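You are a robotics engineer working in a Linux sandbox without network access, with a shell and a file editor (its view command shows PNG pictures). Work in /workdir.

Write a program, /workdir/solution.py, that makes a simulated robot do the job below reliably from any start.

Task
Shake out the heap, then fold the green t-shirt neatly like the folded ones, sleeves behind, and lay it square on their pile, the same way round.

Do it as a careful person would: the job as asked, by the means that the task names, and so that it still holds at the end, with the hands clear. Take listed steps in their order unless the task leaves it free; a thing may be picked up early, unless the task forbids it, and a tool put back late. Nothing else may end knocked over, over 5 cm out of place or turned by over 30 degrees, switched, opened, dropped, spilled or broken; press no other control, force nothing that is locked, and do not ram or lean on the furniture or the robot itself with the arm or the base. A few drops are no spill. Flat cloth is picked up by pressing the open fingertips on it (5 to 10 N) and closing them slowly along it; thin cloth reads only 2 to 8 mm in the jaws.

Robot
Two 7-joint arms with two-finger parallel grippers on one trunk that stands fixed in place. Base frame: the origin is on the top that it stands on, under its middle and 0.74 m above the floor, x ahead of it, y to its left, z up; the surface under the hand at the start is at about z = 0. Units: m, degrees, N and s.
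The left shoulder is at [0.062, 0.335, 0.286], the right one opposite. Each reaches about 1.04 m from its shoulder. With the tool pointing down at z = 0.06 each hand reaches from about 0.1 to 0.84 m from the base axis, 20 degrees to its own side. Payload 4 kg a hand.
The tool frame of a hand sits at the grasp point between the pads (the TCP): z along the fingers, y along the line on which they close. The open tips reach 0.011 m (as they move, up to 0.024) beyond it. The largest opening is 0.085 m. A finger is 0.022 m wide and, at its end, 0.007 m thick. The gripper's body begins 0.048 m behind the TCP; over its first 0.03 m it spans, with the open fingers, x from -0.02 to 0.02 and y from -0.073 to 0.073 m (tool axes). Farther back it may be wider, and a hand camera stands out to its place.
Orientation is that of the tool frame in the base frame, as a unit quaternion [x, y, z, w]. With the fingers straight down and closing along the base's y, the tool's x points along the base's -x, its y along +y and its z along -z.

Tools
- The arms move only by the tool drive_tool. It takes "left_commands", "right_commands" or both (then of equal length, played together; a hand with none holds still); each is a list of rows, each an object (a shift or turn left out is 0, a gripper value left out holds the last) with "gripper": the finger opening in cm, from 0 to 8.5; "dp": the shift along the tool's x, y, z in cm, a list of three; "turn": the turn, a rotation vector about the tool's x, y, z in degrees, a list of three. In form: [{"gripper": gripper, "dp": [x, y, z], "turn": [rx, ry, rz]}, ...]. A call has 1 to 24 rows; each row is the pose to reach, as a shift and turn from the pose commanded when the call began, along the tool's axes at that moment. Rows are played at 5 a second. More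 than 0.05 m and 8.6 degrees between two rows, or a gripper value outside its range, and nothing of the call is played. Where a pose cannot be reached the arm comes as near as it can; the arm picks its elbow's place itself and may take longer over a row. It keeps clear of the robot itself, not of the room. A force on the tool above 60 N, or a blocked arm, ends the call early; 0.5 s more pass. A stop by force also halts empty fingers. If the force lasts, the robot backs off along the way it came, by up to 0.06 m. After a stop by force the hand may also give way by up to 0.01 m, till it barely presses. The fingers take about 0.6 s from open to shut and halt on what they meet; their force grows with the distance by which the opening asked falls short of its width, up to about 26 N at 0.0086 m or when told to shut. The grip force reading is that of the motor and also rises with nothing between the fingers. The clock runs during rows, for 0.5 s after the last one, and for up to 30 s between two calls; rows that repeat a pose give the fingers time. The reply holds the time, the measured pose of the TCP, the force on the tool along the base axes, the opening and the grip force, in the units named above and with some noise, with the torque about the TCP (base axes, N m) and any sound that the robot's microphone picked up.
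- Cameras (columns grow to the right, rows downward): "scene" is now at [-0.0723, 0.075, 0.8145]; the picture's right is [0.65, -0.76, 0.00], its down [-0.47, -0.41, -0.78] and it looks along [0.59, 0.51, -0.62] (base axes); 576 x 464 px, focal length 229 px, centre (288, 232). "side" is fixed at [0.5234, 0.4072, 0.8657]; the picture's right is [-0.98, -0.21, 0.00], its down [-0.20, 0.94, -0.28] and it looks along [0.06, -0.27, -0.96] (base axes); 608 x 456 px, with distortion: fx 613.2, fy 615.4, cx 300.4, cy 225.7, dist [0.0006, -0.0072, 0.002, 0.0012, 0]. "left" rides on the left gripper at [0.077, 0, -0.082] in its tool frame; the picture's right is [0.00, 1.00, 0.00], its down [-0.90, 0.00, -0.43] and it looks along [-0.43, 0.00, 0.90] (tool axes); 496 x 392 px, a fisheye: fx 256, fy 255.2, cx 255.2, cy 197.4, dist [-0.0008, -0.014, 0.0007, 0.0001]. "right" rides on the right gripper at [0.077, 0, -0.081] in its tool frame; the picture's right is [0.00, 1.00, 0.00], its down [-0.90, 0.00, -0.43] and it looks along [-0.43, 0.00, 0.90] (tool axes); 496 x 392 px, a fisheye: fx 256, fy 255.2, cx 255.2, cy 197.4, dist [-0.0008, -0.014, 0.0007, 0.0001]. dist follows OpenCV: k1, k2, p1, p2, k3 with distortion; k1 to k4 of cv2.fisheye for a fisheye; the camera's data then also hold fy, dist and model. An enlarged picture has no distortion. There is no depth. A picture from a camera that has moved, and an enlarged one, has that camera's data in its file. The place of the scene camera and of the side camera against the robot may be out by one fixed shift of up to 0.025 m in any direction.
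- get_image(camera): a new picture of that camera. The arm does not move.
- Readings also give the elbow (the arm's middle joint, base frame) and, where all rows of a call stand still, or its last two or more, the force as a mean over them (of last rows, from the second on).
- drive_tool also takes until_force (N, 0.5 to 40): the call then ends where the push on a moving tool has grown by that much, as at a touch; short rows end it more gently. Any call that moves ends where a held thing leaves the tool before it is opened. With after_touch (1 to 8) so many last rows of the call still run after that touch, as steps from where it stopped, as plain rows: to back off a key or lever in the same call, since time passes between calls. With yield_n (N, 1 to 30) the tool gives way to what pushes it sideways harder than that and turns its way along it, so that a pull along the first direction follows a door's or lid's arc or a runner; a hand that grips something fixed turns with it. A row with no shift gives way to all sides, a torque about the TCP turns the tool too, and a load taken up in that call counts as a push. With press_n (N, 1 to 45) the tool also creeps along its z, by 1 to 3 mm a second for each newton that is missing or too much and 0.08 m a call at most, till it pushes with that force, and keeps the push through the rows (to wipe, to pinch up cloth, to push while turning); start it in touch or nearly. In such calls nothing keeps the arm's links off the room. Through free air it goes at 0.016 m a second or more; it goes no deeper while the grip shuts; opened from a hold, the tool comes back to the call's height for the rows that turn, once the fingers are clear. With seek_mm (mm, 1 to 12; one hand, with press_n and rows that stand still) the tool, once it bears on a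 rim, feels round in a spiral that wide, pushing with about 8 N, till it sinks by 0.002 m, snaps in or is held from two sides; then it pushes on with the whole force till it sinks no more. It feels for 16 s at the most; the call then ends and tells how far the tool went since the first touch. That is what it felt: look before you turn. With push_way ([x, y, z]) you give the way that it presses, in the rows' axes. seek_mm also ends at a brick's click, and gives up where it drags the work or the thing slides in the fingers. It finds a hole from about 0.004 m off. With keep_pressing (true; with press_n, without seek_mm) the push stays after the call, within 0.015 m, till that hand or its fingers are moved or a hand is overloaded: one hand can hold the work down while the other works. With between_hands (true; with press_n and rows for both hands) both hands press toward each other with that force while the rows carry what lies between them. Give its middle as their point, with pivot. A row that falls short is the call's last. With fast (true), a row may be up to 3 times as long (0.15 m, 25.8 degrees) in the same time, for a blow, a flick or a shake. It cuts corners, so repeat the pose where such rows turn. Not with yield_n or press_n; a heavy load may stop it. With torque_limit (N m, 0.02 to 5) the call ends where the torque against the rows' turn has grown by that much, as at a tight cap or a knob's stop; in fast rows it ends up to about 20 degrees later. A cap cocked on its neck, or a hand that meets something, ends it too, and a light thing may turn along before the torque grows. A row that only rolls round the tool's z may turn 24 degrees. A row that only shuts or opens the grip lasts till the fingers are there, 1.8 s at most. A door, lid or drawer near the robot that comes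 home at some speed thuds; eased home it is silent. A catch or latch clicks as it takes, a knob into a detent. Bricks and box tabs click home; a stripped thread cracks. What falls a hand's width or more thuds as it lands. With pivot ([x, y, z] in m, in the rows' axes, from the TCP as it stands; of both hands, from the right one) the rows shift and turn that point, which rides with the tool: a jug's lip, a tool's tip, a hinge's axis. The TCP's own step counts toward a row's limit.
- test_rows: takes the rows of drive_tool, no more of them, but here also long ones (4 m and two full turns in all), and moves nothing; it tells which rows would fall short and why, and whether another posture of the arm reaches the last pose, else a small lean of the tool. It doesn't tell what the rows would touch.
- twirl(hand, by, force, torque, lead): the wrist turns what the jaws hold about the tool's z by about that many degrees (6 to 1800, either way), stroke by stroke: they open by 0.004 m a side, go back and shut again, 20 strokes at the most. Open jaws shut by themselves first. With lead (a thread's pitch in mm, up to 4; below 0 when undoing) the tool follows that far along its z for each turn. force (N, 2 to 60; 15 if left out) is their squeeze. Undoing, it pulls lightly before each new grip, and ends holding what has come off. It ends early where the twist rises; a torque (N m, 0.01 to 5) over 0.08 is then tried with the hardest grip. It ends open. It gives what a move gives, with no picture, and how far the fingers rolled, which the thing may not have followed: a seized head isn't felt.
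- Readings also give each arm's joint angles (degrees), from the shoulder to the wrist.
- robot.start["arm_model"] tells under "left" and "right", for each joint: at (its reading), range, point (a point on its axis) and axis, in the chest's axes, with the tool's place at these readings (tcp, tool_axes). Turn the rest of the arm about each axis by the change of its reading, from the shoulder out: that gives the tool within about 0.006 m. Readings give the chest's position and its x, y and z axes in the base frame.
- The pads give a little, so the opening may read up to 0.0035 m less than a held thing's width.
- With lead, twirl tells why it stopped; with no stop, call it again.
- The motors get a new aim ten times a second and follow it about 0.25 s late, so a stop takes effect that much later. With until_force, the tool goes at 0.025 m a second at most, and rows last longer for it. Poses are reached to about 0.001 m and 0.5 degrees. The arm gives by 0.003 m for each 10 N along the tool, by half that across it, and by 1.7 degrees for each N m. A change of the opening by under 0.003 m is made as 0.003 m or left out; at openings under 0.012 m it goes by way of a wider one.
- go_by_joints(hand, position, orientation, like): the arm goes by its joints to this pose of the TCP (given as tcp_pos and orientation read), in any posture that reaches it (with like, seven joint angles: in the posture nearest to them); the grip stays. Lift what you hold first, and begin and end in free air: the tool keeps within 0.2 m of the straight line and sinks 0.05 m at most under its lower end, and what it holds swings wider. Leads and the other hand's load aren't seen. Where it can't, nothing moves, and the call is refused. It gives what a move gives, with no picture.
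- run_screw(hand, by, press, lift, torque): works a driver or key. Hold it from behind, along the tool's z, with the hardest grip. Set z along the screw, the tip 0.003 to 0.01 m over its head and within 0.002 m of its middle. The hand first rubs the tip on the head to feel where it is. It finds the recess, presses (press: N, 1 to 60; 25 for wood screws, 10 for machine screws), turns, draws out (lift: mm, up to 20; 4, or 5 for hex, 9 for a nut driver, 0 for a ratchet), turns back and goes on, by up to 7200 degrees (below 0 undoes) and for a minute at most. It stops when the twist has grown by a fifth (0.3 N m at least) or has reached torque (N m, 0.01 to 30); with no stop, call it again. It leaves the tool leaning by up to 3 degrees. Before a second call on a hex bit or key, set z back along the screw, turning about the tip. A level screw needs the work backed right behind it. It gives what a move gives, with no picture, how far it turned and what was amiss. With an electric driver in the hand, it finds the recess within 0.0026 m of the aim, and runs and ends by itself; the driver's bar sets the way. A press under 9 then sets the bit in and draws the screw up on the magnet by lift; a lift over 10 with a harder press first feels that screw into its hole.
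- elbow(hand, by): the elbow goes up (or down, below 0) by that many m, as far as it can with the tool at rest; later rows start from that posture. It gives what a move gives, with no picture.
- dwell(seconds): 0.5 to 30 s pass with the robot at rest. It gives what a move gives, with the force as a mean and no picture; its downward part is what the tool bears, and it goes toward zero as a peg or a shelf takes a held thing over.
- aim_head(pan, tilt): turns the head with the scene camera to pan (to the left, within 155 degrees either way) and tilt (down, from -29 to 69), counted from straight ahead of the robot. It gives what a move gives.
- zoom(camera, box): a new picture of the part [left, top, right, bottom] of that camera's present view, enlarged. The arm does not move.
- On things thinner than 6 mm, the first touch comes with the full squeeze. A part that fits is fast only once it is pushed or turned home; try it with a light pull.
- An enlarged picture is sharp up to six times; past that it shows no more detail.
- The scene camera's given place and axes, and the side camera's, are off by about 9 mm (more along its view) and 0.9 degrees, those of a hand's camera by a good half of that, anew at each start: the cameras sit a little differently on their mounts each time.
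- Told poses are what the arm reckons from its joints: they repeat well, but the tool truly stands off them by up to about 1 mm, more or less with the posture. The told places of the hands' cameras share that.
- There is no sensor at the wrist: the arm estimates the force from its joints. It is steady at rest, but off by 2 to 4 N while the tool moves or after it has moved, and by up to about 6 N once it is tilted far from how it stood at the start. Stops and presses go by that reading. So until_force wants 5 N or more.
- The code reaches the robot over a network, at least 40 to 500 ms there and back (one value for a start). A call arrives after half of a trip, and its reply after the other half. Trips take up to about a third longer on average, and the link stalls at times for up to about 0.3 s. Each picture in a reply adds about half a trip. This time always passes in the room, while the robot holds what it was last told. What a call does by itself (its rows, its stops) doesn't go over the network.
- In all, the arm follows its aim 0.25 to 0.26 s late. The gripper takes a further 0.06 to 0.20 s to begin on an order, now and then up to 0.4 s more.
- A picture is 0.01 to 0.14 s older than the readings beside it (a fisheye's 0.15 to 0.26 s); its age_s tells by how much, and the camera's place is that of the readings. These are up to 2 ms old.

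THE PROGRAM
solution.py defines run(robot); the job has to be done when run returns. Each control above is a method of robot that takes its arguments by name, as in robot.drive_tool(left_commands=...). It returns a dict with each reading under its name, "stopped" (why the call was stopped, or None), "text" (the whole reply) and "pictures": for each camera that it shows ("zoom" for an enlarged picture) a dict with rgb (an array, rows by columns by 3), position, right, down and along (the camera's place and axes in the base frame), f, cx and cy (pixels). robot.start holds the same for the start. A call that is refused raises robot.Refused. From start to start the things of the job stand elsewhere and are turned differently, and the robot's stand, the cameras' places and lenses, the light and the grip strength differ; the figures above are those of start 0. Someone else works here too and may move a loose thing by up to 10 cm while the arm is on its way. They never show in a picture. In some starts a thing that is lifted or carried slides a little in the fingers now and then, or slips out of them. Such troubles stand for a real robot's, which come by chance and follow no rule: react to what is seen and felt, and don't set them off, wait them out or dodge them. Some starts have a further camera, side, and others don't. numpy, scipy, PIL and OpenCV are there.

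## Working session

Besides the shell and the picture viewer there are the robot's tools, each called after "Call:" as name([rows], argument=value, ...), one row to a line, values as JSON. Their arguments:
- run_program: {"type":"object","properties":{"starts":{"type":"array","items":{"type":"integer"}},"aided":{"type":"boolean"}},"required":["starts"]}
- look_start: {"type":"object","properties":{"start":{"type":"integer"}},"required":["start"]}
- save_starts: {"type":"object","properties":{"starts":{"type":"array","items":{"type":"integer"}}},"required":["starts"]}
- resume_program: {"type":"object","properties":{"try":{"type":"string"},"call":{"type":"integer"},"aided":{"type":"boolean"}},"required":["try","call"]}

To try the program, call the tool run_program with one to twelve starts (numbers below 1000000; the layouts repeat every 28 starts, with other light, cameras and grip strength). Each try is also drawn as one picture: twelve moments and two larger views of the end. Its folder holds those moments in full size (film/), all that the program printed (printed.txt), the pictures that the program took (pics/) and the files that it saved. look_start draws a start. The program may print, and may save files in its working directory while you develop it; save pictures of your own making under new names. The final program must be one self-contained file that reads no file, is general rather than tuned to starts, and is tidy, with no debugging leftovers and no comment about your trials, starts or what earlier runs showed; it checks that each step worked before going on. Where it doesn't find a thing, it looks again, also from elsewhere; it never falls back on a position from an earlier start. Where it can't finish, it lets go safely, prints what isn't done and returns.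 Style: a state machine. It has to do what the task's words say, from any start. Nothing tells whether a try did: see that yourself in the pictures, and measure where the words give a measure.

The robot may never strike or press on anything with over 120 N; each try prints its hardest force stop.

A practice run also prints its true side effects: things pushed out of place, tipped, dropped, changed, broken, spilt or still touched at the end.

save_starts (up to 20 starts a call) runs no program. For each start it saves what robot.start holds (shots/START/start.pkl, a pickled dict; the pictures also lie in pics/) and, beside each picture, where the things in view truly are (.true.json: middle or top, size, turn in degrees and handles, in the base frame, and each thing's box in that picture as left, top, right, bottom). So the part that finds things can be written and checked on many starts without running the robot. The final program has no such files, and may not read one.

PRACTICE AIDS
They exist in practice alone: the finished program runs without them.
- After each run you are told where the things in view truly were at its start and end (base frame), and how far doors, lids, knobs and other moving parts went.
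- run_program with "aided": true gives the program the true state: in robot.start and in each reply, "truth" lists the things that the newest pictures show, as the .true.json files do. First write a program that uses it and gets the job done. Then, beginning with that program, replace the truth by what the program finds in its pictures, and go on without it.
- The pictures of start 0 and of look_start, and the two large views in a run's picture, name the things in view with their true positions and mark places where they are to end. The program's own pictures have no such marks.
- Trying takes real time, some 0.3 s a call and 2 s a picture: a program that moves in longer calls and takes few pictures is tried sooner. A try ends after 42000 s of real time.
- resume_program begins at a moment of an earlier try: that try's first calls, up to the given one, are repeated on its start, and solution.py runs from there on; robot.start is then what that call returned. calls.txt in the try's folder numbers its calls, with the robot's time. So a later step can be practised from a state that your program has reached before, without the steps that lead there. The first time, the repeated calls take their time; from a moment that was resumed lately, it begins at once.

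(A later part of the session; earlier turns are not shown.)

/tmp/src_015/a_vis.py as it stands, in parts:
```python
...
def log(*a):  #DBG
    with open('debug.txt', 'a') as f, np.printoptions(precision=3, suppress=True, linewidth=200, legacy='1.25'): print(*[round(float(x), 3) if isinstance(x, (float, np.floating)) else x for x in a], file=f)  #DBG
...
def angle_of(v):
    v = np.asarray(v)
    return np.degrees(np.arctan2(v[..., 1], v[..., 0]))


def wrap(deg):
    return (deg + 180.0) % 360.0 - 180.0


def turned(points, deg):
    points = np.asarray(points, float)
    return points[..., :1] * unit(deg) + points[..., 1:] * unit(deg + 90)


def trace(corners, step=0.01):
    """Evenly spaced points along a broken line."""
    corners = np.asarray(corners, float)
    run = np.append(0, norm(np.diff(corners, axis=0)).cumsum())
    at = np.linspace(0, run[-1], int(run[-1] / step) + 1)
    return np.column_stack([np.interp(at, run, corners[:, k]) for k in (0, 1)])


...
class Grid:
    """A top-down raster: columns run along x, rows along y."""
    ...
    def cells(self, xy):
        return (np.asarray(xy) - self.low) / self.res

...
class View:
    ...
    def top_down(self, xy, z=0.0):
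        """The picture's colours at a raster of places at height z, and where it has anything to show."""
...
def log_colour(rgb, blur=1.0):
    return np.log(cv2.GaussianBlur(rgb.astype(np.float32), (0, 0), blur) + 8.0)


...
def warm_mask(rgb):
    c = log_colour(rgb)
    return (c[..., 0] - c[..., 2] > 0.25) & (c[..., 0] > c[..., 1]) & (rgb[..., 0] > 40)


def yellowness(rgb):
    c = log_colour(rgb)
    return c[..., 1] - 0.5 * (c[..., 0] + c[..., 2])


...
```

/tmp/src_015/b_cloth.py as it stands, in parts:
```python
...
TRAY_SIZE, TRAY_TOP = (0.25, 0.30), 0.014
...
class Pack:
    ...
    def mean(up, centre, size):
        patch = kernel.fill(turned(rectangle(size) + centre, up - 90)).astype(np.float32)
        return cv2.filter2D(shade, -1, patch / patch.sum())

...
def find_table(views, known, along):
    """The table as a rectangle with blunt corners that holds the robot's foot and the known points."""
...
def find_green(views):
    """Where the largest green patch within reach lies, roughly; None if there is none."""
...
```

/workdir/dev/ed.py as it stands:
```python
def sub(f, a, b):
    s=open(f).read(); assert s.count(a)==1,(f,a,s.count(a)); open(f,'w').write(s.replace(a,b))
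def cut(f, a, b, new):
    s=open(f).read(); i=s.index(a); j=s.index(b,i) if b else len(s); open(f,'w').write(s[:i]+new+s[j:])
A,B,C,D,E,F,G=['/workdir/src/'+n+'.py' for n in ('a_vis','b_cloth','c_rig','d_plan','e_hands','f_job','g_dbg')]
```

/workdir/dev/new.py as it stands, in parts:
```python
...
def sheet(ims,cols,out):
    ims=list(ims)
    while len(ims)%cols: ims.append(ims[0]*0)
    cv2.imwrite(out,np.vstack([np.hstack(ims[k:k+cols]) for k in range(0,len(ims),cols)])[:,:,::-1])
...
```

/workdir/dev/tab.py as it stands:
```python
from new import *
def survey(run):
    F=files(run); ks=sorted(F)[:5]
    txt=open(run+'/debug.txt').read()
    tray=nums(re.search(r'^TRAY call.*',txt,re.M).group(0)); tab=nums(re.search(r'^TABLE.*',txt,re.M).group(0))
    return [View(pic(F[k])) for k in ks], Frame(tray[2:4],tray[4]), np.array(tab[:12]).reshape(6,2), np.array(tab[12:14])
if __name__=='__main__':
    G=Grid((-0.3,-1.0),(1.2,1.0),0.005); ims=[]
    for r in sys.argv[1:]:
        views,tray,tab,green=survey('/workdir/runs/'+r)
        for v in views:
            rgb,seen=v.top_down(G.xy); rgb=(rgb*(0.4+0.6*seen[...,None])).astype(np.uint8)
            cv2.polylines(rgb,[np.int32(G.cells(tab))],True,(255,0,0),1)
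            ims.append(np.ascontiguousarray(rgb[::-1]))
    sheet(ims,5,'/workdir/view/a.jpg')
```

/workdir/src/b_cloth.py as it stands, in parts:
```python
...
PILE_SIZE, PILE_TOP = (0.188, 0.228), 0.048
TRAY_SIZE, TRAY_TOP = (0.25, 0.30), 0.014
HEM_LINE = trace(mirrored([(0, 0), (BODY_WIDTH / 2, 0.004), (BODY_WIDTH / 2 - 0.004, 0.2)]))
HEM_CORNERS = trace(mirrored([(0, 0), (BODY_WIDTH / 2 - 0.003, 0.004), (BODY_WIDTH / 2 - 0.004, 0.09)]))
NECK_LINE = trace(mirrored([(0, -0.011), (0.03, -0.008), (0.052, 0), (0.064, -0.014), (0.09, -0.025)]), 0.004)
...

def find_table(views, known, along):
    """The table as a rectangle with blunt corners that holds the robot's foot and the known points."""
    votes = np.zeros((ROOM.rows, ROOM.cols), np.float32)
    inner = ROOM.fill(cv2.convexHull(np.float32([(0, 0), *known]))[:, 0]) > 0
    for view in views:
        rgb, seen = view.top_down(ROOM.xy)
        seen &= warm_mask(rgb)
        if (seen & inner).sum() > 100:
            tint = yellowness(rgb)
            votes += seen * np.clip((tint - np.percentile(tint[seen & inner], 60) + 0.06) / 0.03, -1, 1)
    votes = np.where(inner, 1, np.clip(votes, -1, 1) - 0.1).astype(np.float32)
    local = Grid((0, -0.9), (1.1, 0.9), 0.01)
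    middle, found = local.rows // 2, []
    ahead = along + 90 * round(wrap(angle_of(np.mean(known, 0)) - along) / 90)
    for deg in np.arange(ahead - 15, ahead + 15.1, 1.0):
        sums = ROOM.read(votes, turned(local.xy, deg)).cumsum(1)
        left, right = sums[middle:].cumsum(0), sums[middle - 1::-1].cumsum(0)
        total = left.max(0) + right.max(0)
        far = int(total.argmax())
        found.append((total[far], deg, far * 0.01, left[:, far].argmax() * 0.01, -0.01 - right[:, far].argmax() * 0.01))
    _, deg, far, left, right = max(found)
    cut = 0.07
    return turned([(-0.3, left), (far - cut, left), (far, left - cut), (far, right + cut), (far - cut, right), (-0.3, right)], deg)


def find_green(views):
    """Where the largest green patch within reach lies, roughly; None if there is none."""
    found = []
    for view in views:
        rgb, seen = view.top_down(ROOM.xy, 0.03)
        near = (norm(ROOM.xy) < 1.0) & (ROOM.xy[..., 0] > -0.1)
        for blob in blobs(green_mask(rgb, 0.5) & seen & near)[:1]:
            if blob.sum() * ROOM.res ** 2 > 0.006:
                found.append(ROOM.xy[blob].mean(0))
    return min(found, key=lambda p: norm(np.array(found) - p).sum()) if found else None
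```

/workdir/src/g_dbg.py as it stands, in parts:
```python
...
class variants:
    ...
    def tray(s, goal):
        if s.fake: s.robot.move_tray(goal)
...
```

View /workdir/view/a.jpg

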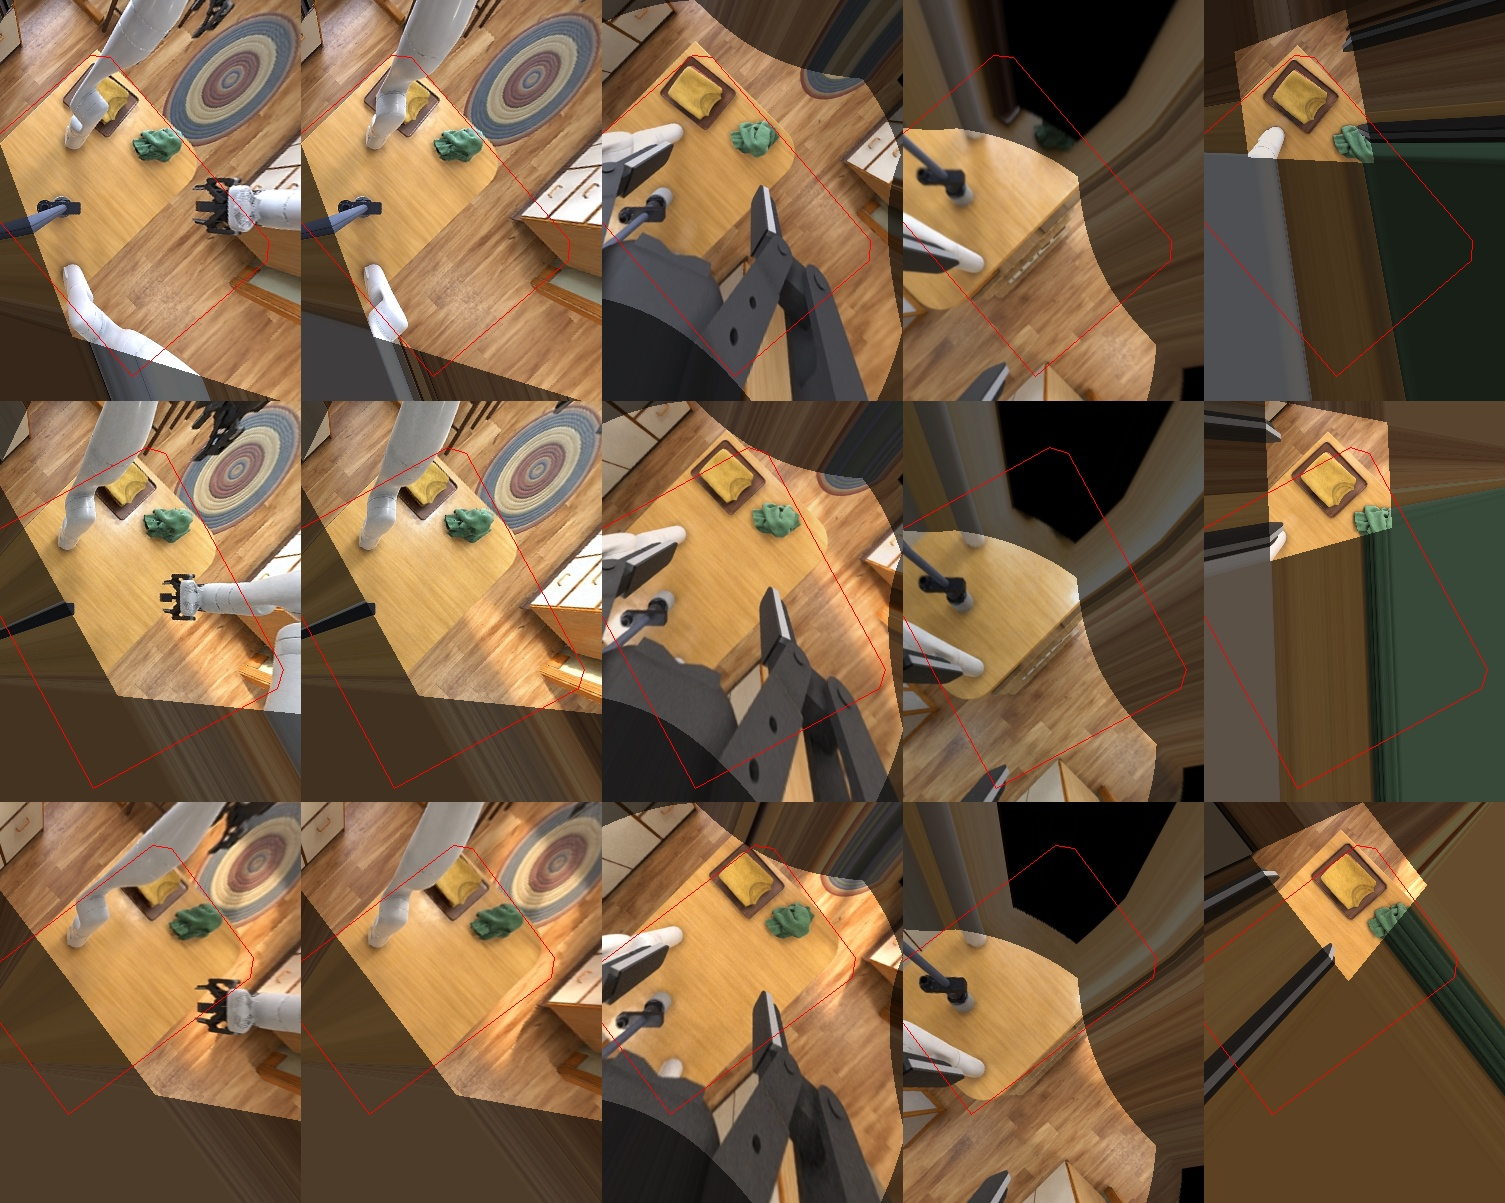

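```bash
cd /workdir && cat > dev/tab2.py <<'EOF'
from tab import *
import time
def edges(views, known, along, width=None):
    local, found = Grid((0, -0.7), (1.1, 0.7), 0.005), []
    x, y = local.xy[0, :, 0], local.xy[:, 0, 1]
    ahead = along + 90 * round(wrap(angle_of(np.mean(known, 0)) - along) / 90)
    for deg in np.arange(ahead - 10, ahead + 10.1, 1.0):
        steps = np.zeros((3, local.rows, local.cols))
        for view in views:
            rgb, seen = view.top_down(turned(local.xy, deg))
            tint, warm = yellowness(rgb), warm_mask(rgb) & seen
            for step, (by, axis) in zip(steps, ((2, 0), (-2, 0), (2, 1))):
                drop = np.roll(tint, by, axis) - np.roll(tint, -by, axis)
                step += np.clip(drop / 0.06, -1, 1) * np.roll(warm, by, axis) * np.roll(seen, -by, axis)
        inner = turned(known, -deg)
        L, R = steps[0][:, x < 0.65].sum(1), steps[1][:, x < 0.65].sum(1)
        L[(y<0.2)|(y>0.68)]=-1e3; R[(y>-0.2)|(y<-0.68)]=-1e3
        if width:
            n=int(round(width/0.005)); k=max(((L[i]+R[i-m],i,i-m) for i in range(n+3,len(y)) for m in range(n-3,n+4)))[1:]
        else: k=L.argmax(),R.argmax()
        Fa=steps[2][k[1]:k[0]].sum(0); Fa[(x<inner[:,0].max()+0.06)|(x>inner[:,0].max()+0.35)|(x>1.08)]=-1e3
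        found.append((L[k[0]]+R[k[1]]+Fa.max(),deg,x[Fa.argmax()],y[k[0]],y[k[1]],L[k[0]],R[k[1]],Fa.max(),inner))
    return max(found,key=lambda f:f[0]),ahead
if __name__=='__main__':
  for r in sorted(glob.glob('/workdir/runs/01[0-9]_*'),key=lambda r:(int(r.split('start')[1])%28,r)):
    try: views,tray,tab,green=survey(r)
    except Exception as e: continue
    t=time.time(); (s,deg,far,l,rr,a,b,c,inner),ahead=edges(views,np.array([tray.origin,green]),tray.up)
    print('%-14s L%-2d deg %6.1f (%+3.0f) far %.3f left %.3f right %.3f w %.3f | %3.0f %3.0f %3.0f | beyond tray %.3f green %.3f  tray from left %.3f'%(os.path.basename(r),int(r.split('start')[1])%28,wrap(deg),deg-ahead,far,l,rr,l-rr,a,b,c,far-inner[0,0],far-inner[1,0],l-inner[0,1]))
EOF
time python3 dev/tab2.py
```

```text
012_start28    L0  deg   45.4 ( -5) far 0.765 left 0.300 right -0.515 w 0.815 | 234 348 225 | beyond tray 0.089 green 0.161  tray from left 0.199
013_start56    L0  deg   44.6 ( -5) far 0.830 left 0.300 right -0.495 w 0.795 | 201 267 324 | beyond tray 0.167 green 0.159  tray from left 0.196
014_start84    L0  deg   45.6 ( -4) far 0.820 left 0.285 right -0.520 w 0.805 | 244 267 250 | beyond tray 0.155 green 0.195  tray from left 0.188
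012_start29    L1  deg  -44.2 ( -1) far 0.825 left 0.480 right -0.320 w 0.800 | 360 289 340 | beyond tray 0.147 green 0.143  tray from left 0.205
013_start57    L1  deg  -43.8 ( -1) far 0.830 left 0.475 right -0.320 w 0.795 | 273 186 337 | beyond tray 0.152 green 0.169  tray from left 0.205
014_start85    L1  deg  -45.2 ( -2) far 0.820 left 0.495 right -0.315 w 0.810 | 315 209 244 | beyond tray 0.154 green 0.159  tray from left 0.215
012_start30    L2  deg   43.0 ( -5) far 0.765 left 0.410 right -0.390 w 0.800 | 267 301 247 | beyond tray 0.156 green 0.168  tray from left 0.189
013_start58    L2  deg   44.2 ( -5) far 0.780 left 0.390 right -0.410 w 0.800 | 369 425 312 | beyond tray 0.155 green 0.161  tray from left 0.182
015_start114   L2  deg   45.2 ( -4) far 0.785 left 0.385 right -0.405 w 0.790 | 333 250 415 | beyond tray 0.156 green 0.155  tray from left 0.186
015_start115   L3  deg   45.4 ( +7) far 0.775 left 0.340 right -0.465 w 0.805 | 328 362 298 | beyond tray 0.172 green 0.180  tray from left 0.194
012_start32    L4  deg   44.6 ( +9) far 0.680 left 0.455 right -0.360 w 0.815 | 259 374 282 | beyond tray 0.172 green 0.163  tray from left 0.205
013_start60    L4  deg   45.4 ( +9) far 0.685 left 0.440 right -0.365 w 0.805 | 325 337 264 | beyond tray 0.177 green 0.147  tray from left 0.199
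015_start117   L5  deg   45.6 ( +2) far 0.835 left 0.380 right -0.415 w 0.795 | 298 341 185 | beyond tray 0.176 green 0.204  tray from left 0.187
012_start34    L6  deg    0.2 ( +1) far 0.695 left 0.400 right -0.405 w 0.805 | 347 393 219 | beyond tray 0.114 green 0.135  tray from left 0.222
013_start62    L6  deg   -0.8 ( +0) far 0.725 left 0.390 right -0.415 w 0.805 | 355 340 331 | beyond tray 0.152 green 0.150  tray from left 0.205
015_start118   L6  deg   -0.6 ( +1) far 0.735 left 0.400 right -0.400 w 0.800 | 395 329 385 | beyond tray 0.157 green 0.145  tray from left 0.212
012_start35    L7  deg   -1.8 ( -3) far 0.720 left 0.410 right -0.380 w 0.790 | 339 246 227 | beyond tray 0.172 green 0.148  tray from left 0.201
013_start63    L7  deg   -0.4 ( -2) far 0.725 left 0.390 right -0.420 w 0.810 | 354 337 317 | beyond tray 0.177 green 0.141  tray from left 0.186
014_start91    L7  deg   -0.8 ( -2) far 0.740 left 0.395 right -0.415 w 0.810 | 379 366 296 | beyond tray 0.189 green 0.123  tray from left 0.188
015_start119   L7  deg    0.6 ( -1) far 0.730 left 0.410 right -0.370 w 0.780 | 236 206 309 | beyond tray 0.176 green 0.128  tray from left 0.209
015_start121   L9  deg    0.6 ( -5) far 0.725 left 0.290 right -0.430 w 0.720 | 161 287 340 | beyond tray 0.172 green 0.176  tray from left 0.083
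013_start66    L10 deg   44.6 ( -7) far 0.745 left 0.295 right -0.515 w 0.810 | 296 347 339 | beyond tray 0.189 green 0.159  tray from left 0.193
014_start94    L10 deg   43.0 ( -9) far 0.720 left 0.310 right -0.510 w 0.820 | 174 298 282 | beyond tray 0.178 green 0.167  tray from left 0.198
012_start39    L11 deg  -17.2 (-10) far 0.685 left 0.670 right -0.255 w 0.925 |  55  94  78 | beyond tray 0.809 green 0.254  tray from left 0.825
012_start40    L12 deg  -44.6 ( +3) far 0.835 left 0.490 right -0.315 w 0.805 | 384 259 434 | beyond tray 0.169 green 0.154  tray from left 0.180
015_start124   L12 deg  -44.2 ( +3) far 0.825 left 0.450 right -0.330 w 0.780 | 231 213 253 | beyond tray 0.163 green 0.133  tray from left 0.144
015_start125   L13 deg   45.4 ( +5) far 0.725 left 0.345 right -0.465 w 0.810 | 280 348 394 | beyond tray 0.164 green 0.202  tray from left 0.200
012_start42    L14 deg   34.4 ( +8) far 0.820 left 0.200 right -0.300 w 0.500 | 141 108  99 | beyond tray 0.852 green 0.151  tray from left 0.339
013_start70    L14 deg   44.4 ( +0) far 0.825 left 0.460 right -0.335 w 0.795 | 295 322 260 | beyond tray 0.151 green 0.122  tray from left 0.230
013_start72    L16 deg  -44.8 ( -4) far 0.720 left 0.495 right -0.305 w 0.800 | 391 266 250 | beyond tray 0.150 green 0.120  tray from left 0.203
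014_start100   L16 deg  -46.0 ( -6) far 0.725 left 0.505 right -0.305 w 0.810 | 333 225 370 | beyond tray 0.160 green 0.134  tray from left 0.204
015_start128   L16 deg  -45.4 ( -5) far 0.730 left 0.490 right -0.300 w 0.790 | 371 265 272 | beyond tray 0.163 green 0.103  tray from left 0.195
012_start45    L17 deg   44.6 ( -3) far 0.775 left 0.420 right -0.375 w 0.795 | 308 386 331 | beyond tray 0.177 green 0.158  tray from left 0.178
013_start73    L17 deg   46.0 ( -2) far 0.780 left 0.450 right -0.350 w 0.800 | 330 309 292 | beyond tray 0.186 green 0.142  tray from left 0.211
013_start74    L18 deg   -0.6 ( -5) far 0.725 left 0.390 right -0.420 w 0.810 | 314 368 319 | beyond tray 0.182 green 0.152  tray from left 0.209
014_start102   L18 deg   -0.6 ( -5) far 0.735 left 0.405 right -0.395 w 0.800 | 337 261 368 | beyond tray 0.187 green 0.145  tray from left 0.225
015_start130   L18 deg   -0.6 ( -5) far 0.720 left 0.355 right -0.425 w 0.780 | 174 290 363 | beyond tray 0.170 green 0.149  tray from left 0.165
014_start104   L20 deg   44.2 ( +1) far 0.730 left 0.380 right -0.420 w 0.800 | 278 404 387 | beyond tray 0.159 green 0.161  tray from left 0.183
014_start105   L21 deg   -0.2 ( -5) far 0.730 left 0.395 right -0.415 w 0.810 | 397 335 473 | beyond tray 0.168 green 0.189  tray from left 0.222
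015_start133   L21 deg   -1.6 ( -6) far 0.730 left 0.400 right -0.365 w 0.765 | 410 168 251 | beyond tray 0.171 green 0.207  tray from left 0.211
012_start50    L22 deg   44.8 ( -6) far 0.685 left 0.415 right -0.370 w 0.785 | 165 318 268 | beyond tray 0.181 green 0.141  tray from left 0.167
013_start78    L22 deg   44.4 ( -6) far 0.670 left 0.435 right -0.355 w 0.790 | 400 377 250 | beyond tray 0.164 green 0.146  tray from left 0.191
014_start106   L22 deg   45.4 ( -5) far 0.680 left 0.470 right -0.330 w 0.800 | 269 260 373 | beyond tray 0.165 green 0.142  tray from left 0.232
015_start134   L22 deg   44.8 ( -6) far 0.670 left 0.420 right -0.390 w 0.810 | 190 224 300 | beyond tray 0.177 green 0.145  tray from left 0.179
014_start107   L23 deg   45.0 ( -1) far 0.725 left 0.395 right -0.395 w 0.790 | 436 331 267 | beyond tray 0.170 green 0.116  tray from left 0.219
012_start52    L24 deg   44.0 ( +2) far 0.875 left 0.345 right -0.460 w 0.805 | 222 368 268 | beyond tray 0.153 green 0.152  tray from left 0.215
014_start108   L24 deg   46.0 ( +4) far 0.880 left 0.325 right -0.480 w 0.805 | 237 261 205 | beyond tray 0.154 green 0.142  tray from left 0.209
014_start111   L27 deg  -44.8 ( +4) far 0.780 left 0.495 right -0.305 w 0.800 | 383 243 347 | beyond tray 0.164 green 0.134  tray from left 0.202
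real	1m10.524s
user	0m49.604s
sys	0m8.083s
```

```bash
cd /workdir && python3 - <<'EOF'
import sys; sys.path.insert(0,'dev')
from ed import *
cut(B,'def find_table(','def find_green(','''def find_table(views, known, along):
    """The table round the robot's foot and the known points, by the straight edges at which its colour ends in the views."""
    local, found = Grid((0, -0.7), (1.1, 0.7), 0.005), []
    x, y, width = local.xy[0, :, 0], local.xy[:, 0, 1], round(TABLE_WIDTH / local.res)
    ahead = along + 90 * round(wrap(angle_of(np.mean(known, 0)) - along) / 90)
    for deg in np.arange(ahead - 14, ahead + 14.1, 1.0):
        steps = np.zeros((3, local.rows, local.cols))
        for view in views:
            rgb, seen = view.top_down(turned(local.xy, deg))
            tint, light, warm = yellowness(rgb), log_colour(rgb).mean(-1), warm_mask(rgb) & seen
            for step, (by, axis) in zip(steps, ((2, 0), (-2, 0), (2, 1))):
                paler, darker = (np.roll(a, by, axis) - np.roll(a, -by, axis) for a in (tint, light))
                edge = np.clip(paler / 0.06, -1, 1) + 0.5 * np.minimum(np.abs(darker) / 0.15, 1)
                step += edge * np.roll(warm, by, axis) * np.roll(seen, -by, axis)
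        inner = turned([(0, 0), *known], -deg)
        left, right = (gaussian_filter1d(step[:, x < 0.65].sum(1), 1.5) for step in steps[:2])
        sides = (left[width:] + right[:-width]) * (y[width:] > inner[:, 1].max() + 0.05) * (y[:-width] < inner[:, 1].min() - 0.05)
        k = sides.argmax()
        front = gaussian_filter1d(steps[2, k:k + width].sum(0), 1.5) * (np.abs(x - inner[:, 0].max() - 0.2) < 0.15)
        found.append((sides[k] + front.max(), deg, x[front.argmax()], y[k + width], y[k]))
    _, deg, far, left, right = max(found)
    log('EDGES', *max(found))  #DBG
    cut = 0.07
    return turned([(-0.3, left), (far - cut, left), (far, left - cut), (far, right + cut), (far - cut, right), (-0.3, right)], deg)


''')
sub(B,'TRAY_SIZE, TRAY_TOP = (0.25, 0.30), 0.014\n','TRAY_SIZE, TRAY_TOP = (0.25, 0.30), 0.014\nTABLE_WIDTH = 0.8\n')
EOF
cat > dev/tab3.py <<'EOF'
from tab import *
import time, b_cloth
got=[]; b_cloth.log=lambda *a: got.append(a)
G=Grid((-0.1,-0.62),(1.0,0.62),0.005); ims=[]
pats=sys.argv[1:] or ['01[3-9]_*']
for r in sorted(sum((glob.glob('/workdir/runs/'+p) for p in pats),[]),key=lambda r:(int(r.split('start')[1])%28,r)):
    views,tray,tab,green=survey(r)
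    t=time.time(); T=find_table(views,[tray.origin,green],tray.up); _,s,deg,far,l,rr=got[-1]; inner=turned([tray.origin,green],-deg)
    print('%-13s L%-2d %4.0f deg %5.1f far %.3f left %.3f | beyond tray %.3f from left %.3f  %.1fs'%(os.path.basename(r),int(r.split('start')[1])%28,s,wrap(deg),far,l,far-inner[0,0],l-inner[0,1],time.time()-t))
    rgb,seen=views[1].top_down(turned(G.xy,deg)); rgb=(rgb*(0.4+0.6*seen[...,None])).astype(np.uint8)
    for p in trace(np.vstack([turned(T,-deg)]),0.03): cv2.circle(rgb,tuple(np.int32(G.cells(p)).tolist()),1,(0,0,255),-1)
    rgb=np.ascontiguousarray(rgb[::-1]); cv2.putText(rgb,r.split('start')[1],(3,14),0,0.5,(255,255,255),2); ims.append(rgb)
sheet(ims,min(9,len(ims)),'/workdir/view/a.jpg')
EOF
python3 dev/tab3.py
```

```text
013_start56   L0  1072 deg  44.6 far 0.830 left 0.305 | beyond tray 0.167 from left 0.201  2.6s
014_start84   L0  1003 deg  45.6 far 0.820 left 0.280 | beyond tray 0.155 from left 0.183  1.9s
013_start57   L1  1175 deg -44.8 far 0.830 left 0.480 | beyond tray 0.157 from left 0.198  1.9s
014_start85   L1  1076 deg -45.2 far 0.820 left 0.490 | beyond tray 0.154 from left 0.210  1.9s
013_start58   L2  1505 deg  45.2 far 0.775 left 0.385 | beyond tray 0.146 from left 0.188  1.9s
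015_start114  L2  1330 deg  45.2 far 0.785 left 0.390 | beyond tray 0.156 from left 0.191  2.0s
015_start115  L3  1343 deg  45.4 far 0.775 left 0.335 | beyond tray 0.172 from left 0.189  1.9s
013_start60   L4  1275 deg  45.4 far 0.685 left 0.435 | beyond tray 0.177 from left 0.194  1.9s
015_start117  L5  1068 deg  45.6 far 0.765 left 0.385 | beyond tray 0.106 from left 0.192  1.8s
013_start62   L6  1380 deg  -0.8 far 0.725 left 0.385 | beyond tray 0.152 from left 0.200  1.9s
015_start118  L6  1493 deg  -0.6 far 0.730 left 0.400 | beyond tray 0.152 from left 0.212  1.9s
013_start63   L7  1367 deg  -0.4 far 0.725 left 0.385 | beyond tray 0.177 from left 0.181  1.7s
014_start91   L7  1359 deg   0.2 far 0.740 left 0.380 | beyond tray 0.185 from left 0.183  1.9s
015_start119  L7  1071 deg  -1.4 far 0.735 left 0.435 | beyond tray 0.188 from left 0.215  1.9s
015_start121  L9  1180 deg  -0.4 far 0.730 left 0.370 | beyond tray 0.181 from left 0.153  1.9s
013_start66   L10 1295 deg  45.6 far 0.740 left 0.285 | beyond tray 0.183 from left 0.193  1.8s
014_start94   L10 1030 deg  45.0 far 0.720 left 0.285 | beyond tray 0.174 from left 0.192  2.0s
015_start124  L12  955 deg -44.2 far 0.830 left 0.460 | beyond tray 0.168 from left 0.154  1.9s
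015_start125  L13 1339 deg  44.4 far 0.720 left 0.345 | beyond tray 0.162 from left 0.191  1.9s
013_start70   L14 1141 deg  45.4 far 0.830 left 0.460 | beyond tray 0.152 from left 0.242  2.5s
013_start72   L16 1292 deg -44.8 far 0.725 left 0.500 | beyond tray 0.155 from left 0.208  2.1s
014_start100  L16 1248 deg -46.0 far 0.725 left 0.500 | beyond tray 0.160 from left 0.199  1.7s
015_start128  L16 1201 deg -45.4 far 0.730 left 0.495 | beyond tray 0.163 from left 0.200  1.9s
013_start73   L17 1320 deg  46.0 far 0.780 left 0.450 | beyond tray 0.186 from left 0.211  1.9s
013_start74   L18 1405 deg  -0.6 far 0.725 left 0.385 | beyond tray 0.182 from left 0.204  1.9s
014_start102  L18 1328 deg   0.4 far 0.735 left 0.400 | beyond tray 0.184 from left 0.230  1.9s
015_start130  L18 1038 deg  -1.6 far 0.715 left 0.375 | beyond tray 0.168 from left 0.176  2.1s
014_start104  L20 1402 deg  45.2 far 0.730 left 0.375 | beyond tray 0.156 from left 0.188  2.4s
014_start105  L21 1603 deg  -0.2 far 0.730 left 0.395 | beyond tray 0.168 from left 0.222  3.1s
015_start133  L21 1160 deg  -0.6 far 0.730 left 0.395 | beyond tray 0.168 from left 0.216  2.9s
013_start78   L22 1383 deg  44.4 far 0.670 left 0.440 | beyond tray 0.164 from left 0.196  3.6s
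014_start106  L22 1220 deg  44.4 far 0.675 left 0.470 | beyond tray 0.164 from left 0.223  2.7s
015_start134  L22 1050 deg  44.8 far 0.670 left 0.415 | beyond tray 0.177 from left 0.174  4.6s
014_start107  L23 1395 deg  44.0 far 0.730 left 0.405 | beyond tray 0.178 from left 0.219  4.1s
014_start108  L24  956 deg  46.0 far 0.880 left 0.320 | beyond tray 0.154 from left 0.204  2.8s
014_start111  L27 1298 deg -44.8 far 0.780 left 0.490 | beyond tray 0.164 from left 0.197  2.7s
```

View /workdir/view/a.jpg

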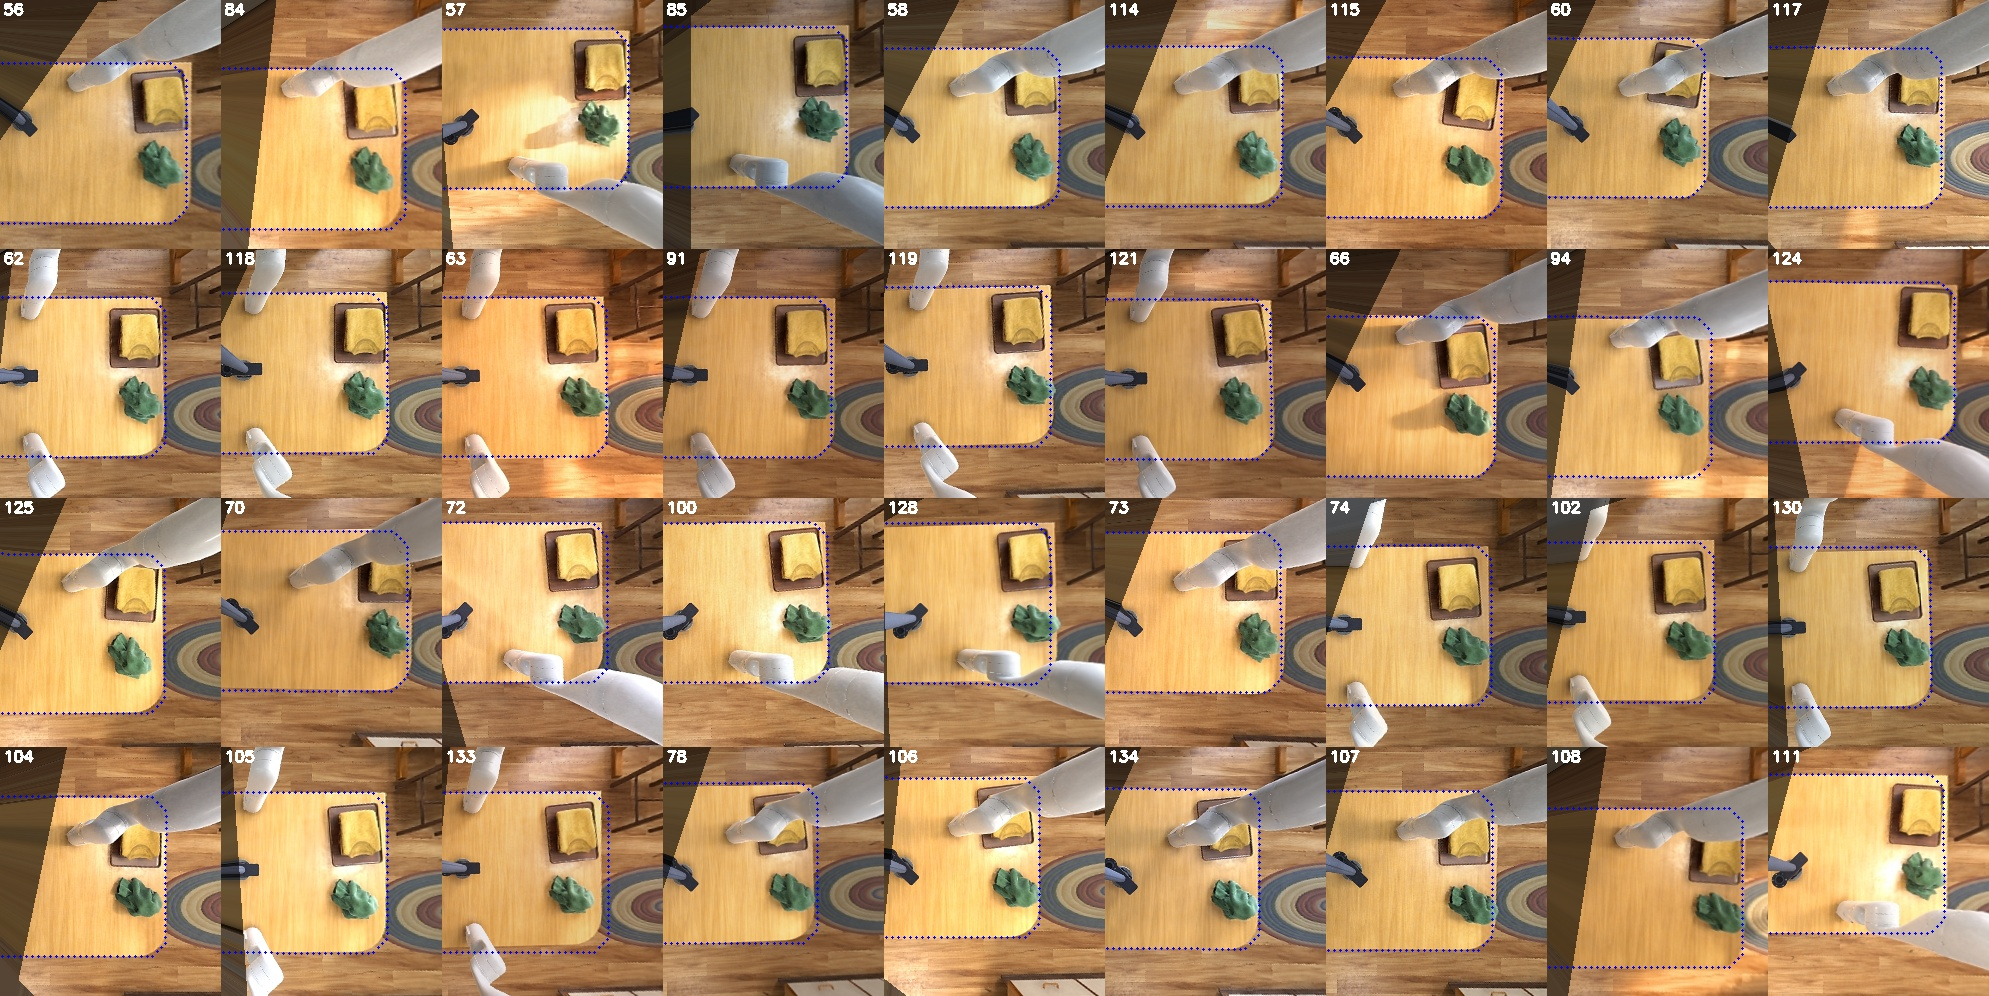

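```bash
cd /workdir && python3 - <<'EOF'
import sys; sys.path.insert(0,'dev')
from ed import *
sub(B,"step += edge * np.roll(warm, by, axis) * np.roll(seen, -by, axis)","step += edge * np.roll(warm, by, axis) * np.roll(seen, -by, axis) * (1.0 if view.fisheye else 0.2)")
EOF
python3 dev/tab3.py | cut -c1-95
```

```text
013_start56   L0   499 deg  45.6 far 0.825 left 0.290 | beyond tray 0.161 from left 0.198  2.2s
014_start84   L0   491 deg  45.6 far 0.825 left 0.285 | beyond tray 0.160 from left 0.188  3.5s
013_start57   L1   541 deg -45.8 far 0.830 left 0.495 | beyond tray 0.162 from left 0.201  4.2s
014_start85   L1   403 deg -46.2 far 0.825 left 0.495 | beyond tray 0.164 from left 0.203  4.5s
013_start58   L2   772 deg  45.2 far 0.775 left 0.385 | beyond tray 0.146 from left 0.188  3.4s
015_start114  L2   703 deg  45.2 far 0.785 left 0.385 | beyond tray 0.156 from left 0.186  2.3s
015_start115  L3   662 deg  45.4 far 0.780 left 0.340 | beyond tray 0.177 from left 0.194  4.2s
013_start60   L4   568 deg  45.4 far 0.680 left 0.445 | beyond tray 0.172 from left 0.204  3.4s
015_start117  L5   576 deg  45.6 far 0.835 left 0.380 | beyond tray 0.176 from left 0.187  2.9s
013_start62   L6   689 deg  -0.8 far 0.730 left 0.390 | beyond tray 0.157 from left 0.205  2.4s
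015_start118  L6   729 deg  -0.6 far 0.730 left 0.395 | beyond tray 0.152 from left 0.207  2.7s
013_start63   L7   643 deg  -0.4 far 0.725 left 0.390 | beyond tray 0.177 from left 0.186  2.3s
014_start91   L7   691 deg  -0.8 far 0.740 left 0.390 | beyond tray 0.189 from left 0.183  2.0s
015_start119  L7   620 deg  -0.4 far 0.730 left 0.395 | beyond tray 0.179 from left 0.184  2.2s
015_start121  L9   660 deg  -0.4 far 0.725 left 0.390 | beyond tray 0.176 from left 0.173  2.1s
013_start66   L10  659 deg  44.6 far 0.740 left 0.290 | beyond tray 0.184 from left 0.188  1.8s
014_start94   L10  521 deg  45.0 far 0.725 left 0.290 | beyond tray 0.179 from left 0.197  1.7s
015_start124  L12  423 deg -45.2 far 0.835 left 0.490 | beyond tray 0.178 from left 0.172  1.7s
015_start125  L13  635 deg  45.4 far 0.730 left 0.340 | beyond tray 0.169 from left 0.195  1.8s
013_start70   L14  545 deg  44.4 far 0.820 left 0.455 | beyond tray 0.146 from left 0.225  1.8s
013_start72   L16  654 deg -44.8 far 0.725 left 0.495 | beyond tray 0.155 from left 0.203  1.9s
014_start100  L16  509 deg -46.0 far 0.725 left 0.500 | beyond tray 0.160 from left 0.199  1.8s
015_start128  L16  612 deg -45.4 far 0.730 left 0.495 | beyond tray 0.163 from left 0.200  2.1s
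013_start73   L17  668 deg  46.0 far 0.775 left 0.445 | beyond tray 0.181 from left 0.206  2.6s
013_start74   L18  716 deg   0.4 far 0.730 left 0.380 | beyond tray 0.184 from left 0.209  2.5s
014_start102  L18  692 deg   0.4 far 0.735 left 0.395 | beyond tray 0.184 from left 0.225  2.3s
015_start130  L18  573 deg  -0.6 far 0.715 left 0.400 | beyond tray 0.165 from left 0.210  2.5s
014_start104  L20  702 deg  45.2 far 0.730 left 0.375 | beyond tray 0.156 from left 0.188  2.0s
014_start105  L21  741 deg  -1.2 far 0.730 left 0.400 | beyond tray 0.171 from left 0.217  2.7s
015_start133  L21  673 deg  -0.6 far 0.730 left 0.395 | beyond tray 0.168 from left 0.216  2.6s
013_start78   L22  729 deg  44.4 far 0.670 left 0.440 | beyond tray 0.164 from left 0.196  1.9s
014_start106  L22  683 deg  44.4 far 0.675 left 0.440 | beyond tray 0.164 from left 0.193  2.2s
015_start134  L22  522 deg  44.8 far 0.680 left 0.450 | beyond tray 0.187 from left 0.209  1.9s
014_start107  L23  675 deg  45.0 far 0.730 left 0.395 | beyond tray 0.175 from left 0.219  1.9s
014_start108  L24  453 deg  47.0 far 0.825 left 0.325 | beyond tray 0.097 from left 0.222  1.8s
014_start111  L27  586 deg -44.8 far 0.775 left 0.495 | beyond tray 0.159 from left 0.202  1.8s
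```

```bash
cd /workdir && cat dev/seq.py dev/res.py; python3 dev/res.py 015 | head -0; grep -v '^  ' runs/015_start114/debug.txt | grep -E 'STATE|FAILED|SHIRT|PLAN|RESULT' | cut -c1-150 | sed -n 20,200p | grep -v 'STATE inspect'
```

```text
from new import *
# usage: seq.py RUN_DIR [first last] : all looks at the shirt, top-down in the base frame (x up, y left)
run='/workdir/runs/'+sys.argv[1]; L=looks(run); a,b=(int(x) for x in sys.argv[2:4]) if len(sys.argv)>3 else (0,9999)
ims=[]
for tag,n,f in L:
    if a<=n<=b:
        v=View(pic(f)); c=v.on_plane(np.array(v.rgb.shape[1::-1])/2,0.0)
        im=upright(f,c,0,0.33,300,0.004,f'#{n} {tag} {c[0]:.2f},{c[1]:.2f}'); ims.append(im)
sheet(ims[:24],6,'/workdir/view/a.jpg')
from new import *
# usage: res.py RUN : one line and one picture for each lay on the pile
ims=[]
for run in runs(sys.argv[1]):
    s=run.split('start')[-1]; F=files(run); seen=set(); txt=open(run+'/debug.txt').read().split('\n')
    for k,l in enumerate(txt):
        if l.startswith('TRAY'): tray=nums(l)
        if l.startswith('RESULT'):
            n=int(l.split()[-1]); key=l.split('neat')[0].split('err')[0]; t=truth(run,n).get('green t-shirt',{})
            if key in seen and 'all' not in sys.argv: continue
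            seen.add(key); print(l[7:].replace('  ',' '),'top',t.get('top_z'))
            up=min((tray[4]+a for a in (0,180)),key=lambda a:abs(wrap(a-angle_of(np.array(t['top_edge_middle'][:2] if 'top_edge_middle' in t else (0,0))-tray[2:4]))))
            ims.append(upright(F[n],tray[2:4],up,0.175,300,0.06,f"{s} #{n} lay{l.split()[3]} top {t.get('top_z')}"))
sheet(ims,6,'/workdir/view/a.jpg')
FAILED fold_hem the left hand holds no cloth 
STATE fold_hem 287.2
PLAN stack 0.043 pack [ 0.067 -0.251 11.732] tray [   0.38    0.27 -100.4   -60.  ] room 0.02 0.181 19.367
STATE draw_pack 330.9
PLAN stack 0.076 pack None tray [   0.395    0.27  -100.8    -60.   ] room 0.019 0.182 19.249
STATE fetch_tray 374.3
PLAN stack 0.112 pack None tray None room 0.018 0.183 19.177
STATE stack 416.7
RESULT 114 lay 1 err [-0.009 -0.002  7.985] size 0.169 0.25 stray 0.008 neck 0.011 mark 2.692 beyond [0.032 0.027] shapely True call 159
STATE start_over 459.7
SHIRT corners 0.943 hem 0.464 width 0.276 neck 0.686 len 0.203 skew 9.089 mark 0.706 at [0.304 0.274] 9.749
STATE return_tray 462.1
SHIRT corners 0.929 hem 0.452 width 0.277 neck 0.728 len 0.203 skew 13.307 mark 0.84 at [0.245 0.509] 74.008
STATE return_tray 501.5
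SHIRT corners 0.946 hem 0.469 width 0.279 neck 0.725 len 0.204 skew 10.598 mark 0.906 at [0.244 0.508] 71.34
STATE fetch 503.8
SHIRT corners 0.0 hem 0.437 width 0.208 neck 0.49 len 0.132 skew 5.097 mark 0.436 at [0.479 0.162] -31.539
STATE fetch 534.1
SHIRT corners 0.0 hem 0.394 width 0.203 neck 0.736 len 0.168 skew 8.954 mark 0.754 at [0.314 0.045] -22.899
STATE shake_out 556.1
PLAN shake 0.035 [0.245 0.   ] 40.0
SHIRT corners 0.858 hem 0.65 width 0.284 neck 0.627 len 0.226 skew 3.372 mark 1.173 at [ 0.218 -0.034] 36.994
STATE spread 616.9
PLAN final 0.06 [0.215 0.015] 45.0 side -1 span 0.26 rooms [0.025 0.023] 0.018 [ 0.021 -0.03 ]
FAILED spread the left hand holds no cloth 
SHIRT corners 0.808 hem 0.584 width 0.293 neck 0.635 len 0.241 skew 7.015 mark 0.904 at [ 0.21  -0.025] 31.792
STATE shake_out 646.0
PLAN shake 0.035 [0.245 0.   ] 40.0
SHIRT corners 0.0 hem 0.648 width 0.421 neck 0.452 len 0.255 skew 1.186 mark 1.334 at [0.183 0.011] 40.314
STATE shake_out 699.2
PLAN shake 0.035 [0.245 0.   ] 40.0
SHIRT corners 0.89 hem 0.517 width 0.302 neck 0.709 len 0.321 skew 2.968 mark 0.764 at [0.245 0.207] -82.023
STATE spread 764.4
STATE fetch 764.4
SHIRT corners 0.881 hem 0.501 width 0.302 neck 0.748 len 0.36 skew 1.603 mark 0.908 at [0.256 0.219] -79.617
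STATE spread 789.0
STATE fetch 789.0
SHIRT corners 0.889 hem 0.521 width 0.3 neck 0.81 len 0.342 skew 2.246 mark 0.918 at [0.27  0.234] -83.371
STATE spread 813.8
STATE fetch 813.8
SHIRT corners 0.888 hem 0.51 width 0.296 neck 0.787 len 0.377 skew 0.31 mark 0.903 at [0.285 0.251] -82.388
STATE spread 834.7
PLAN final 0.06 [0.215 0.015] 45.0 side 1 span 0.272 rooms [0.025 0.023] 0.018 [ 0.021 -0.03 ]
FAILED spread the left hand holds no cloth 
SHIRT corners 0.877 hem 0.555 width 0.306 neck 0.772 len 0.382 skew 0.828 mark 0.925 at [0.283 0.261] -79.753
STATE spread 874.9
PLAN final 0.06 [0.215 0.015] 45.0 side 1 span 0.282 rooms [0.025 0.023] 0.018 [ 0.021 -0.03 ]
FAILED spread the left hand holds no cloth 
SHIRT corners 0.862 hem 0.581 width 0.308 neck 0.745 len 0.357 skew 2.669 mark 0.794 at [0.272 0.265] -79.603
STATE fetch 916.9
SHIRT corners 0.911 hem 0.465 width 0.277 neck 0.783 len 0.325 skew 4.06 mark 0.659 at [0.276 0.22 ] -55.593
STATE spread 944.3
PLAN final 0.06 [0.215 0.015] 45.0 side -1 span 0.254 rooms [0.032 0.023] 0.018 [ 0.021 -0.03 ]
SHIRT corners 0.737 hem 0.632 width 0.312 neck 0.77 len 0.375 skew 4.585 mark 1.163 at [ 0.197 -0.007] 45.739
STATE shake_out 1006.4
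PLAN shake 0.035 [0.245 0.   ] 40.0
SHIRT corners 0.888 hem 0.551 width 0.299 neck 0.73 len 0.381 skew 1.266 mark 0.752 at [ 0.456 -0.048] 156.162
STATE spread 1073.5
PLAN final 0.06 [0.215 0.015] 45.0 side 1 span 0.265 rooms [0.025 0.023] 0.018 [ 0.021 -0.03 ]
SHIRT corners 0.958 hem 0.869 width 0.316 neck 0.892 len 0.437 skew 1.685 mark 2.749 at [ 0.192 -0.013] 40.597
STATE spread 1130.5
PLAN swap 0.034 [ 0.29 -0.06] 70.0 side -1 span 0.292 rooms [0.012 0.009] -0.055 [0.023 0.023]
SHIRT corners 0.98 hem 0.973 width 0.319 neck 0.89 len 0.438 skew 0.249 mark 2.831 at [ 0.28 -0.08] 67.421
STATE spread 1184.8
PLAN final 0.058 [0.23 0.  ] 50.0 side 1 span 0.295 rooms [0.021 0.031] 0.014 [ 0.01  -0.009]
SHIRT corners 0.987 hem 0.984 width 0.319 neck 0.984 len 0.442 skew 0.314 mark 0.872 at [ 0.207 -0.032] 47.672
STATE fold_side 1252.6
STATE fold_side 1279.4
STATE fold_side 1302.0
STATE fold_side 1338.1
STATE start_over 1360.4
SHIRT corners 0.0 hem 0.711 width 0.433 neck 0.647 len 0.218 skew 3.583 mark 1.249 at [0.27  0.146] -44.328
STATE shake_out 1363.5
PLAN shake 0.035 [0.245 0.   ] 40.0
SHIRT corners 0.0 hem 0.589 width 0.471 neck 0.766 len 0.24 skew 1.831 mark 0.777 at [0.179 0.028] 39.792
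STATE shake_out 1420.2
PLAN shake 0.035 [0.245 0.   ] 40.0
FAILED shake_out the left hand holds no cloth 
SHIRT corners 0.0 hem 0.586 width 0.458 neck 0.758 len 0.237 skew 1.691 mark 0.645 at [0.19  0.018] 42.333
STATE shake_out 1458.0
PLAN shake 0.035 [0.245 0.   ] 40.0
FAILED shake_out the left hand holds no cloth 
SHIRT corners 0.0 hem 0.581 width 0.443 neck 0.755 len 0.239 skew 2.015 mark 0.606 at [0.199 0.004] 44.645
STATE fetch 1492.8
SHIRT corners 0.0 hem 0.676 width 0.356 neck 0.836 len 0.231 skew 4.151 mark 0.202 at [0.417 0.015] 176.627
STATE shake_out 1537.0
PLAN shake 0.035 [0.245 0.   ] 40.0
FAILED shake_out the left hand holds no cloth 
SHIRT corners 0.939 hem 0.541 width 0.292 neck 0.745 len 0.234 skew 0.682 mark 0.492 at [0.31  0.179] -102.523
STATE spread 1575.9
PLAN final 0.06 [0.215 0.015] 45.0 side 1 span 0.268 rooms [0.025 0.023] 0.018 [ 0.021 -0.03 ]
SHIRT corners 0.974 hem 0.929 width 0.322 neck 0.618 len 0.346 skew 2.833 mark 1.117 at [0.44  0.268] -129.269
STATE spread 1633.5
PLAN final 0.058 [0.23 0.  ] 50.0 side 1 span 0.288 rooms [0.017 0.031] 0.014 [ 0.01  -0.009]
SHIRT corners 0.987 hem 0.974 width 0.317 neck 0.896 len 0.449 skew 0.63 mark 1.57 at [ 0.2   -0.032] 53.224
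STATE spread 1693.1
STATE fetch 1693.1
SHIRT corners 0.987 hem 0.965 width 0.316 neck 0.891 len 0.443 skew 0.773 mark 1.507 at [ 0.215 -0.033] 52.666
STATE spread 1725.3
PLAN final 0.058 [0.23 0.  ] 50.0 side 1 span 0.292 rooms [0.021 0.031] 0.014 [ 0.01  -0.009]
SHIRT corners 0.966 hem 0.949 width 0.317 neck 0.796 len 0.445 skew 1.757 mark 1.817 at [ 0.223 -0.013] 47.949
STATE spread 1792.4
PLAN swap 0.034 [ 0.29 -0.06] 70.0 side -1 span 0.293 rooms [0.012 0.009] -0.055 [0.023 0.023]
SHIRT corners 0.972 hem 0.971 width 0.321 neck 0.796 len 0.446 skew 2.142 mark 1.826 at [ 0.283 -0.078] 64.166
STATE spread 1846.8
PLAN final 0.058 [0.23 0.  ] 50.0 side 1 span 0.297 rooms [0.023 0.031] 0.014 [ 0.01  -0.009]
SHIRT corners 0.987 hem 0.969 width 0.314 neck 0.97 len 0.447 skew 1.112 mark 0.786 at [ 0.21  -0.025] 50.05
STATE fold_side 1913.1
STATE fold_side 1945.5
STATE fold_hem 1977.2
PLAN stack 0.051 pack [ 0.078 -0.29  12.417] tray [   0.365    0.24  -110.4    -70.   ] room 0.019 0.164 13.9
STATE draw_pack 2022.7
PLAN stack 0.085 pack None tray [   0.365    0.24  -110.4    -70.   ] room 0.019 0.164 13.9
STATE fetch_tray 2068.4
PLAN stack 0.122 pack None tray None room 0.02 0.165 13.856
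STATE stack 2113.3
RESULT 114 lay 2 err [-0.004  0.006  2.429] size 0.18 0.248 stray 0.009 neck 0.013 mark 2.926 beyond [0.012 0.02 ] shapely True call 763
STATE put_away 2156.2
STATE return_tray 2156.2
STATE put_away 2187.8Exception ignored on flushing sys.stdout:
BrokenPipeError: [Errno 32] Broken pipe
```

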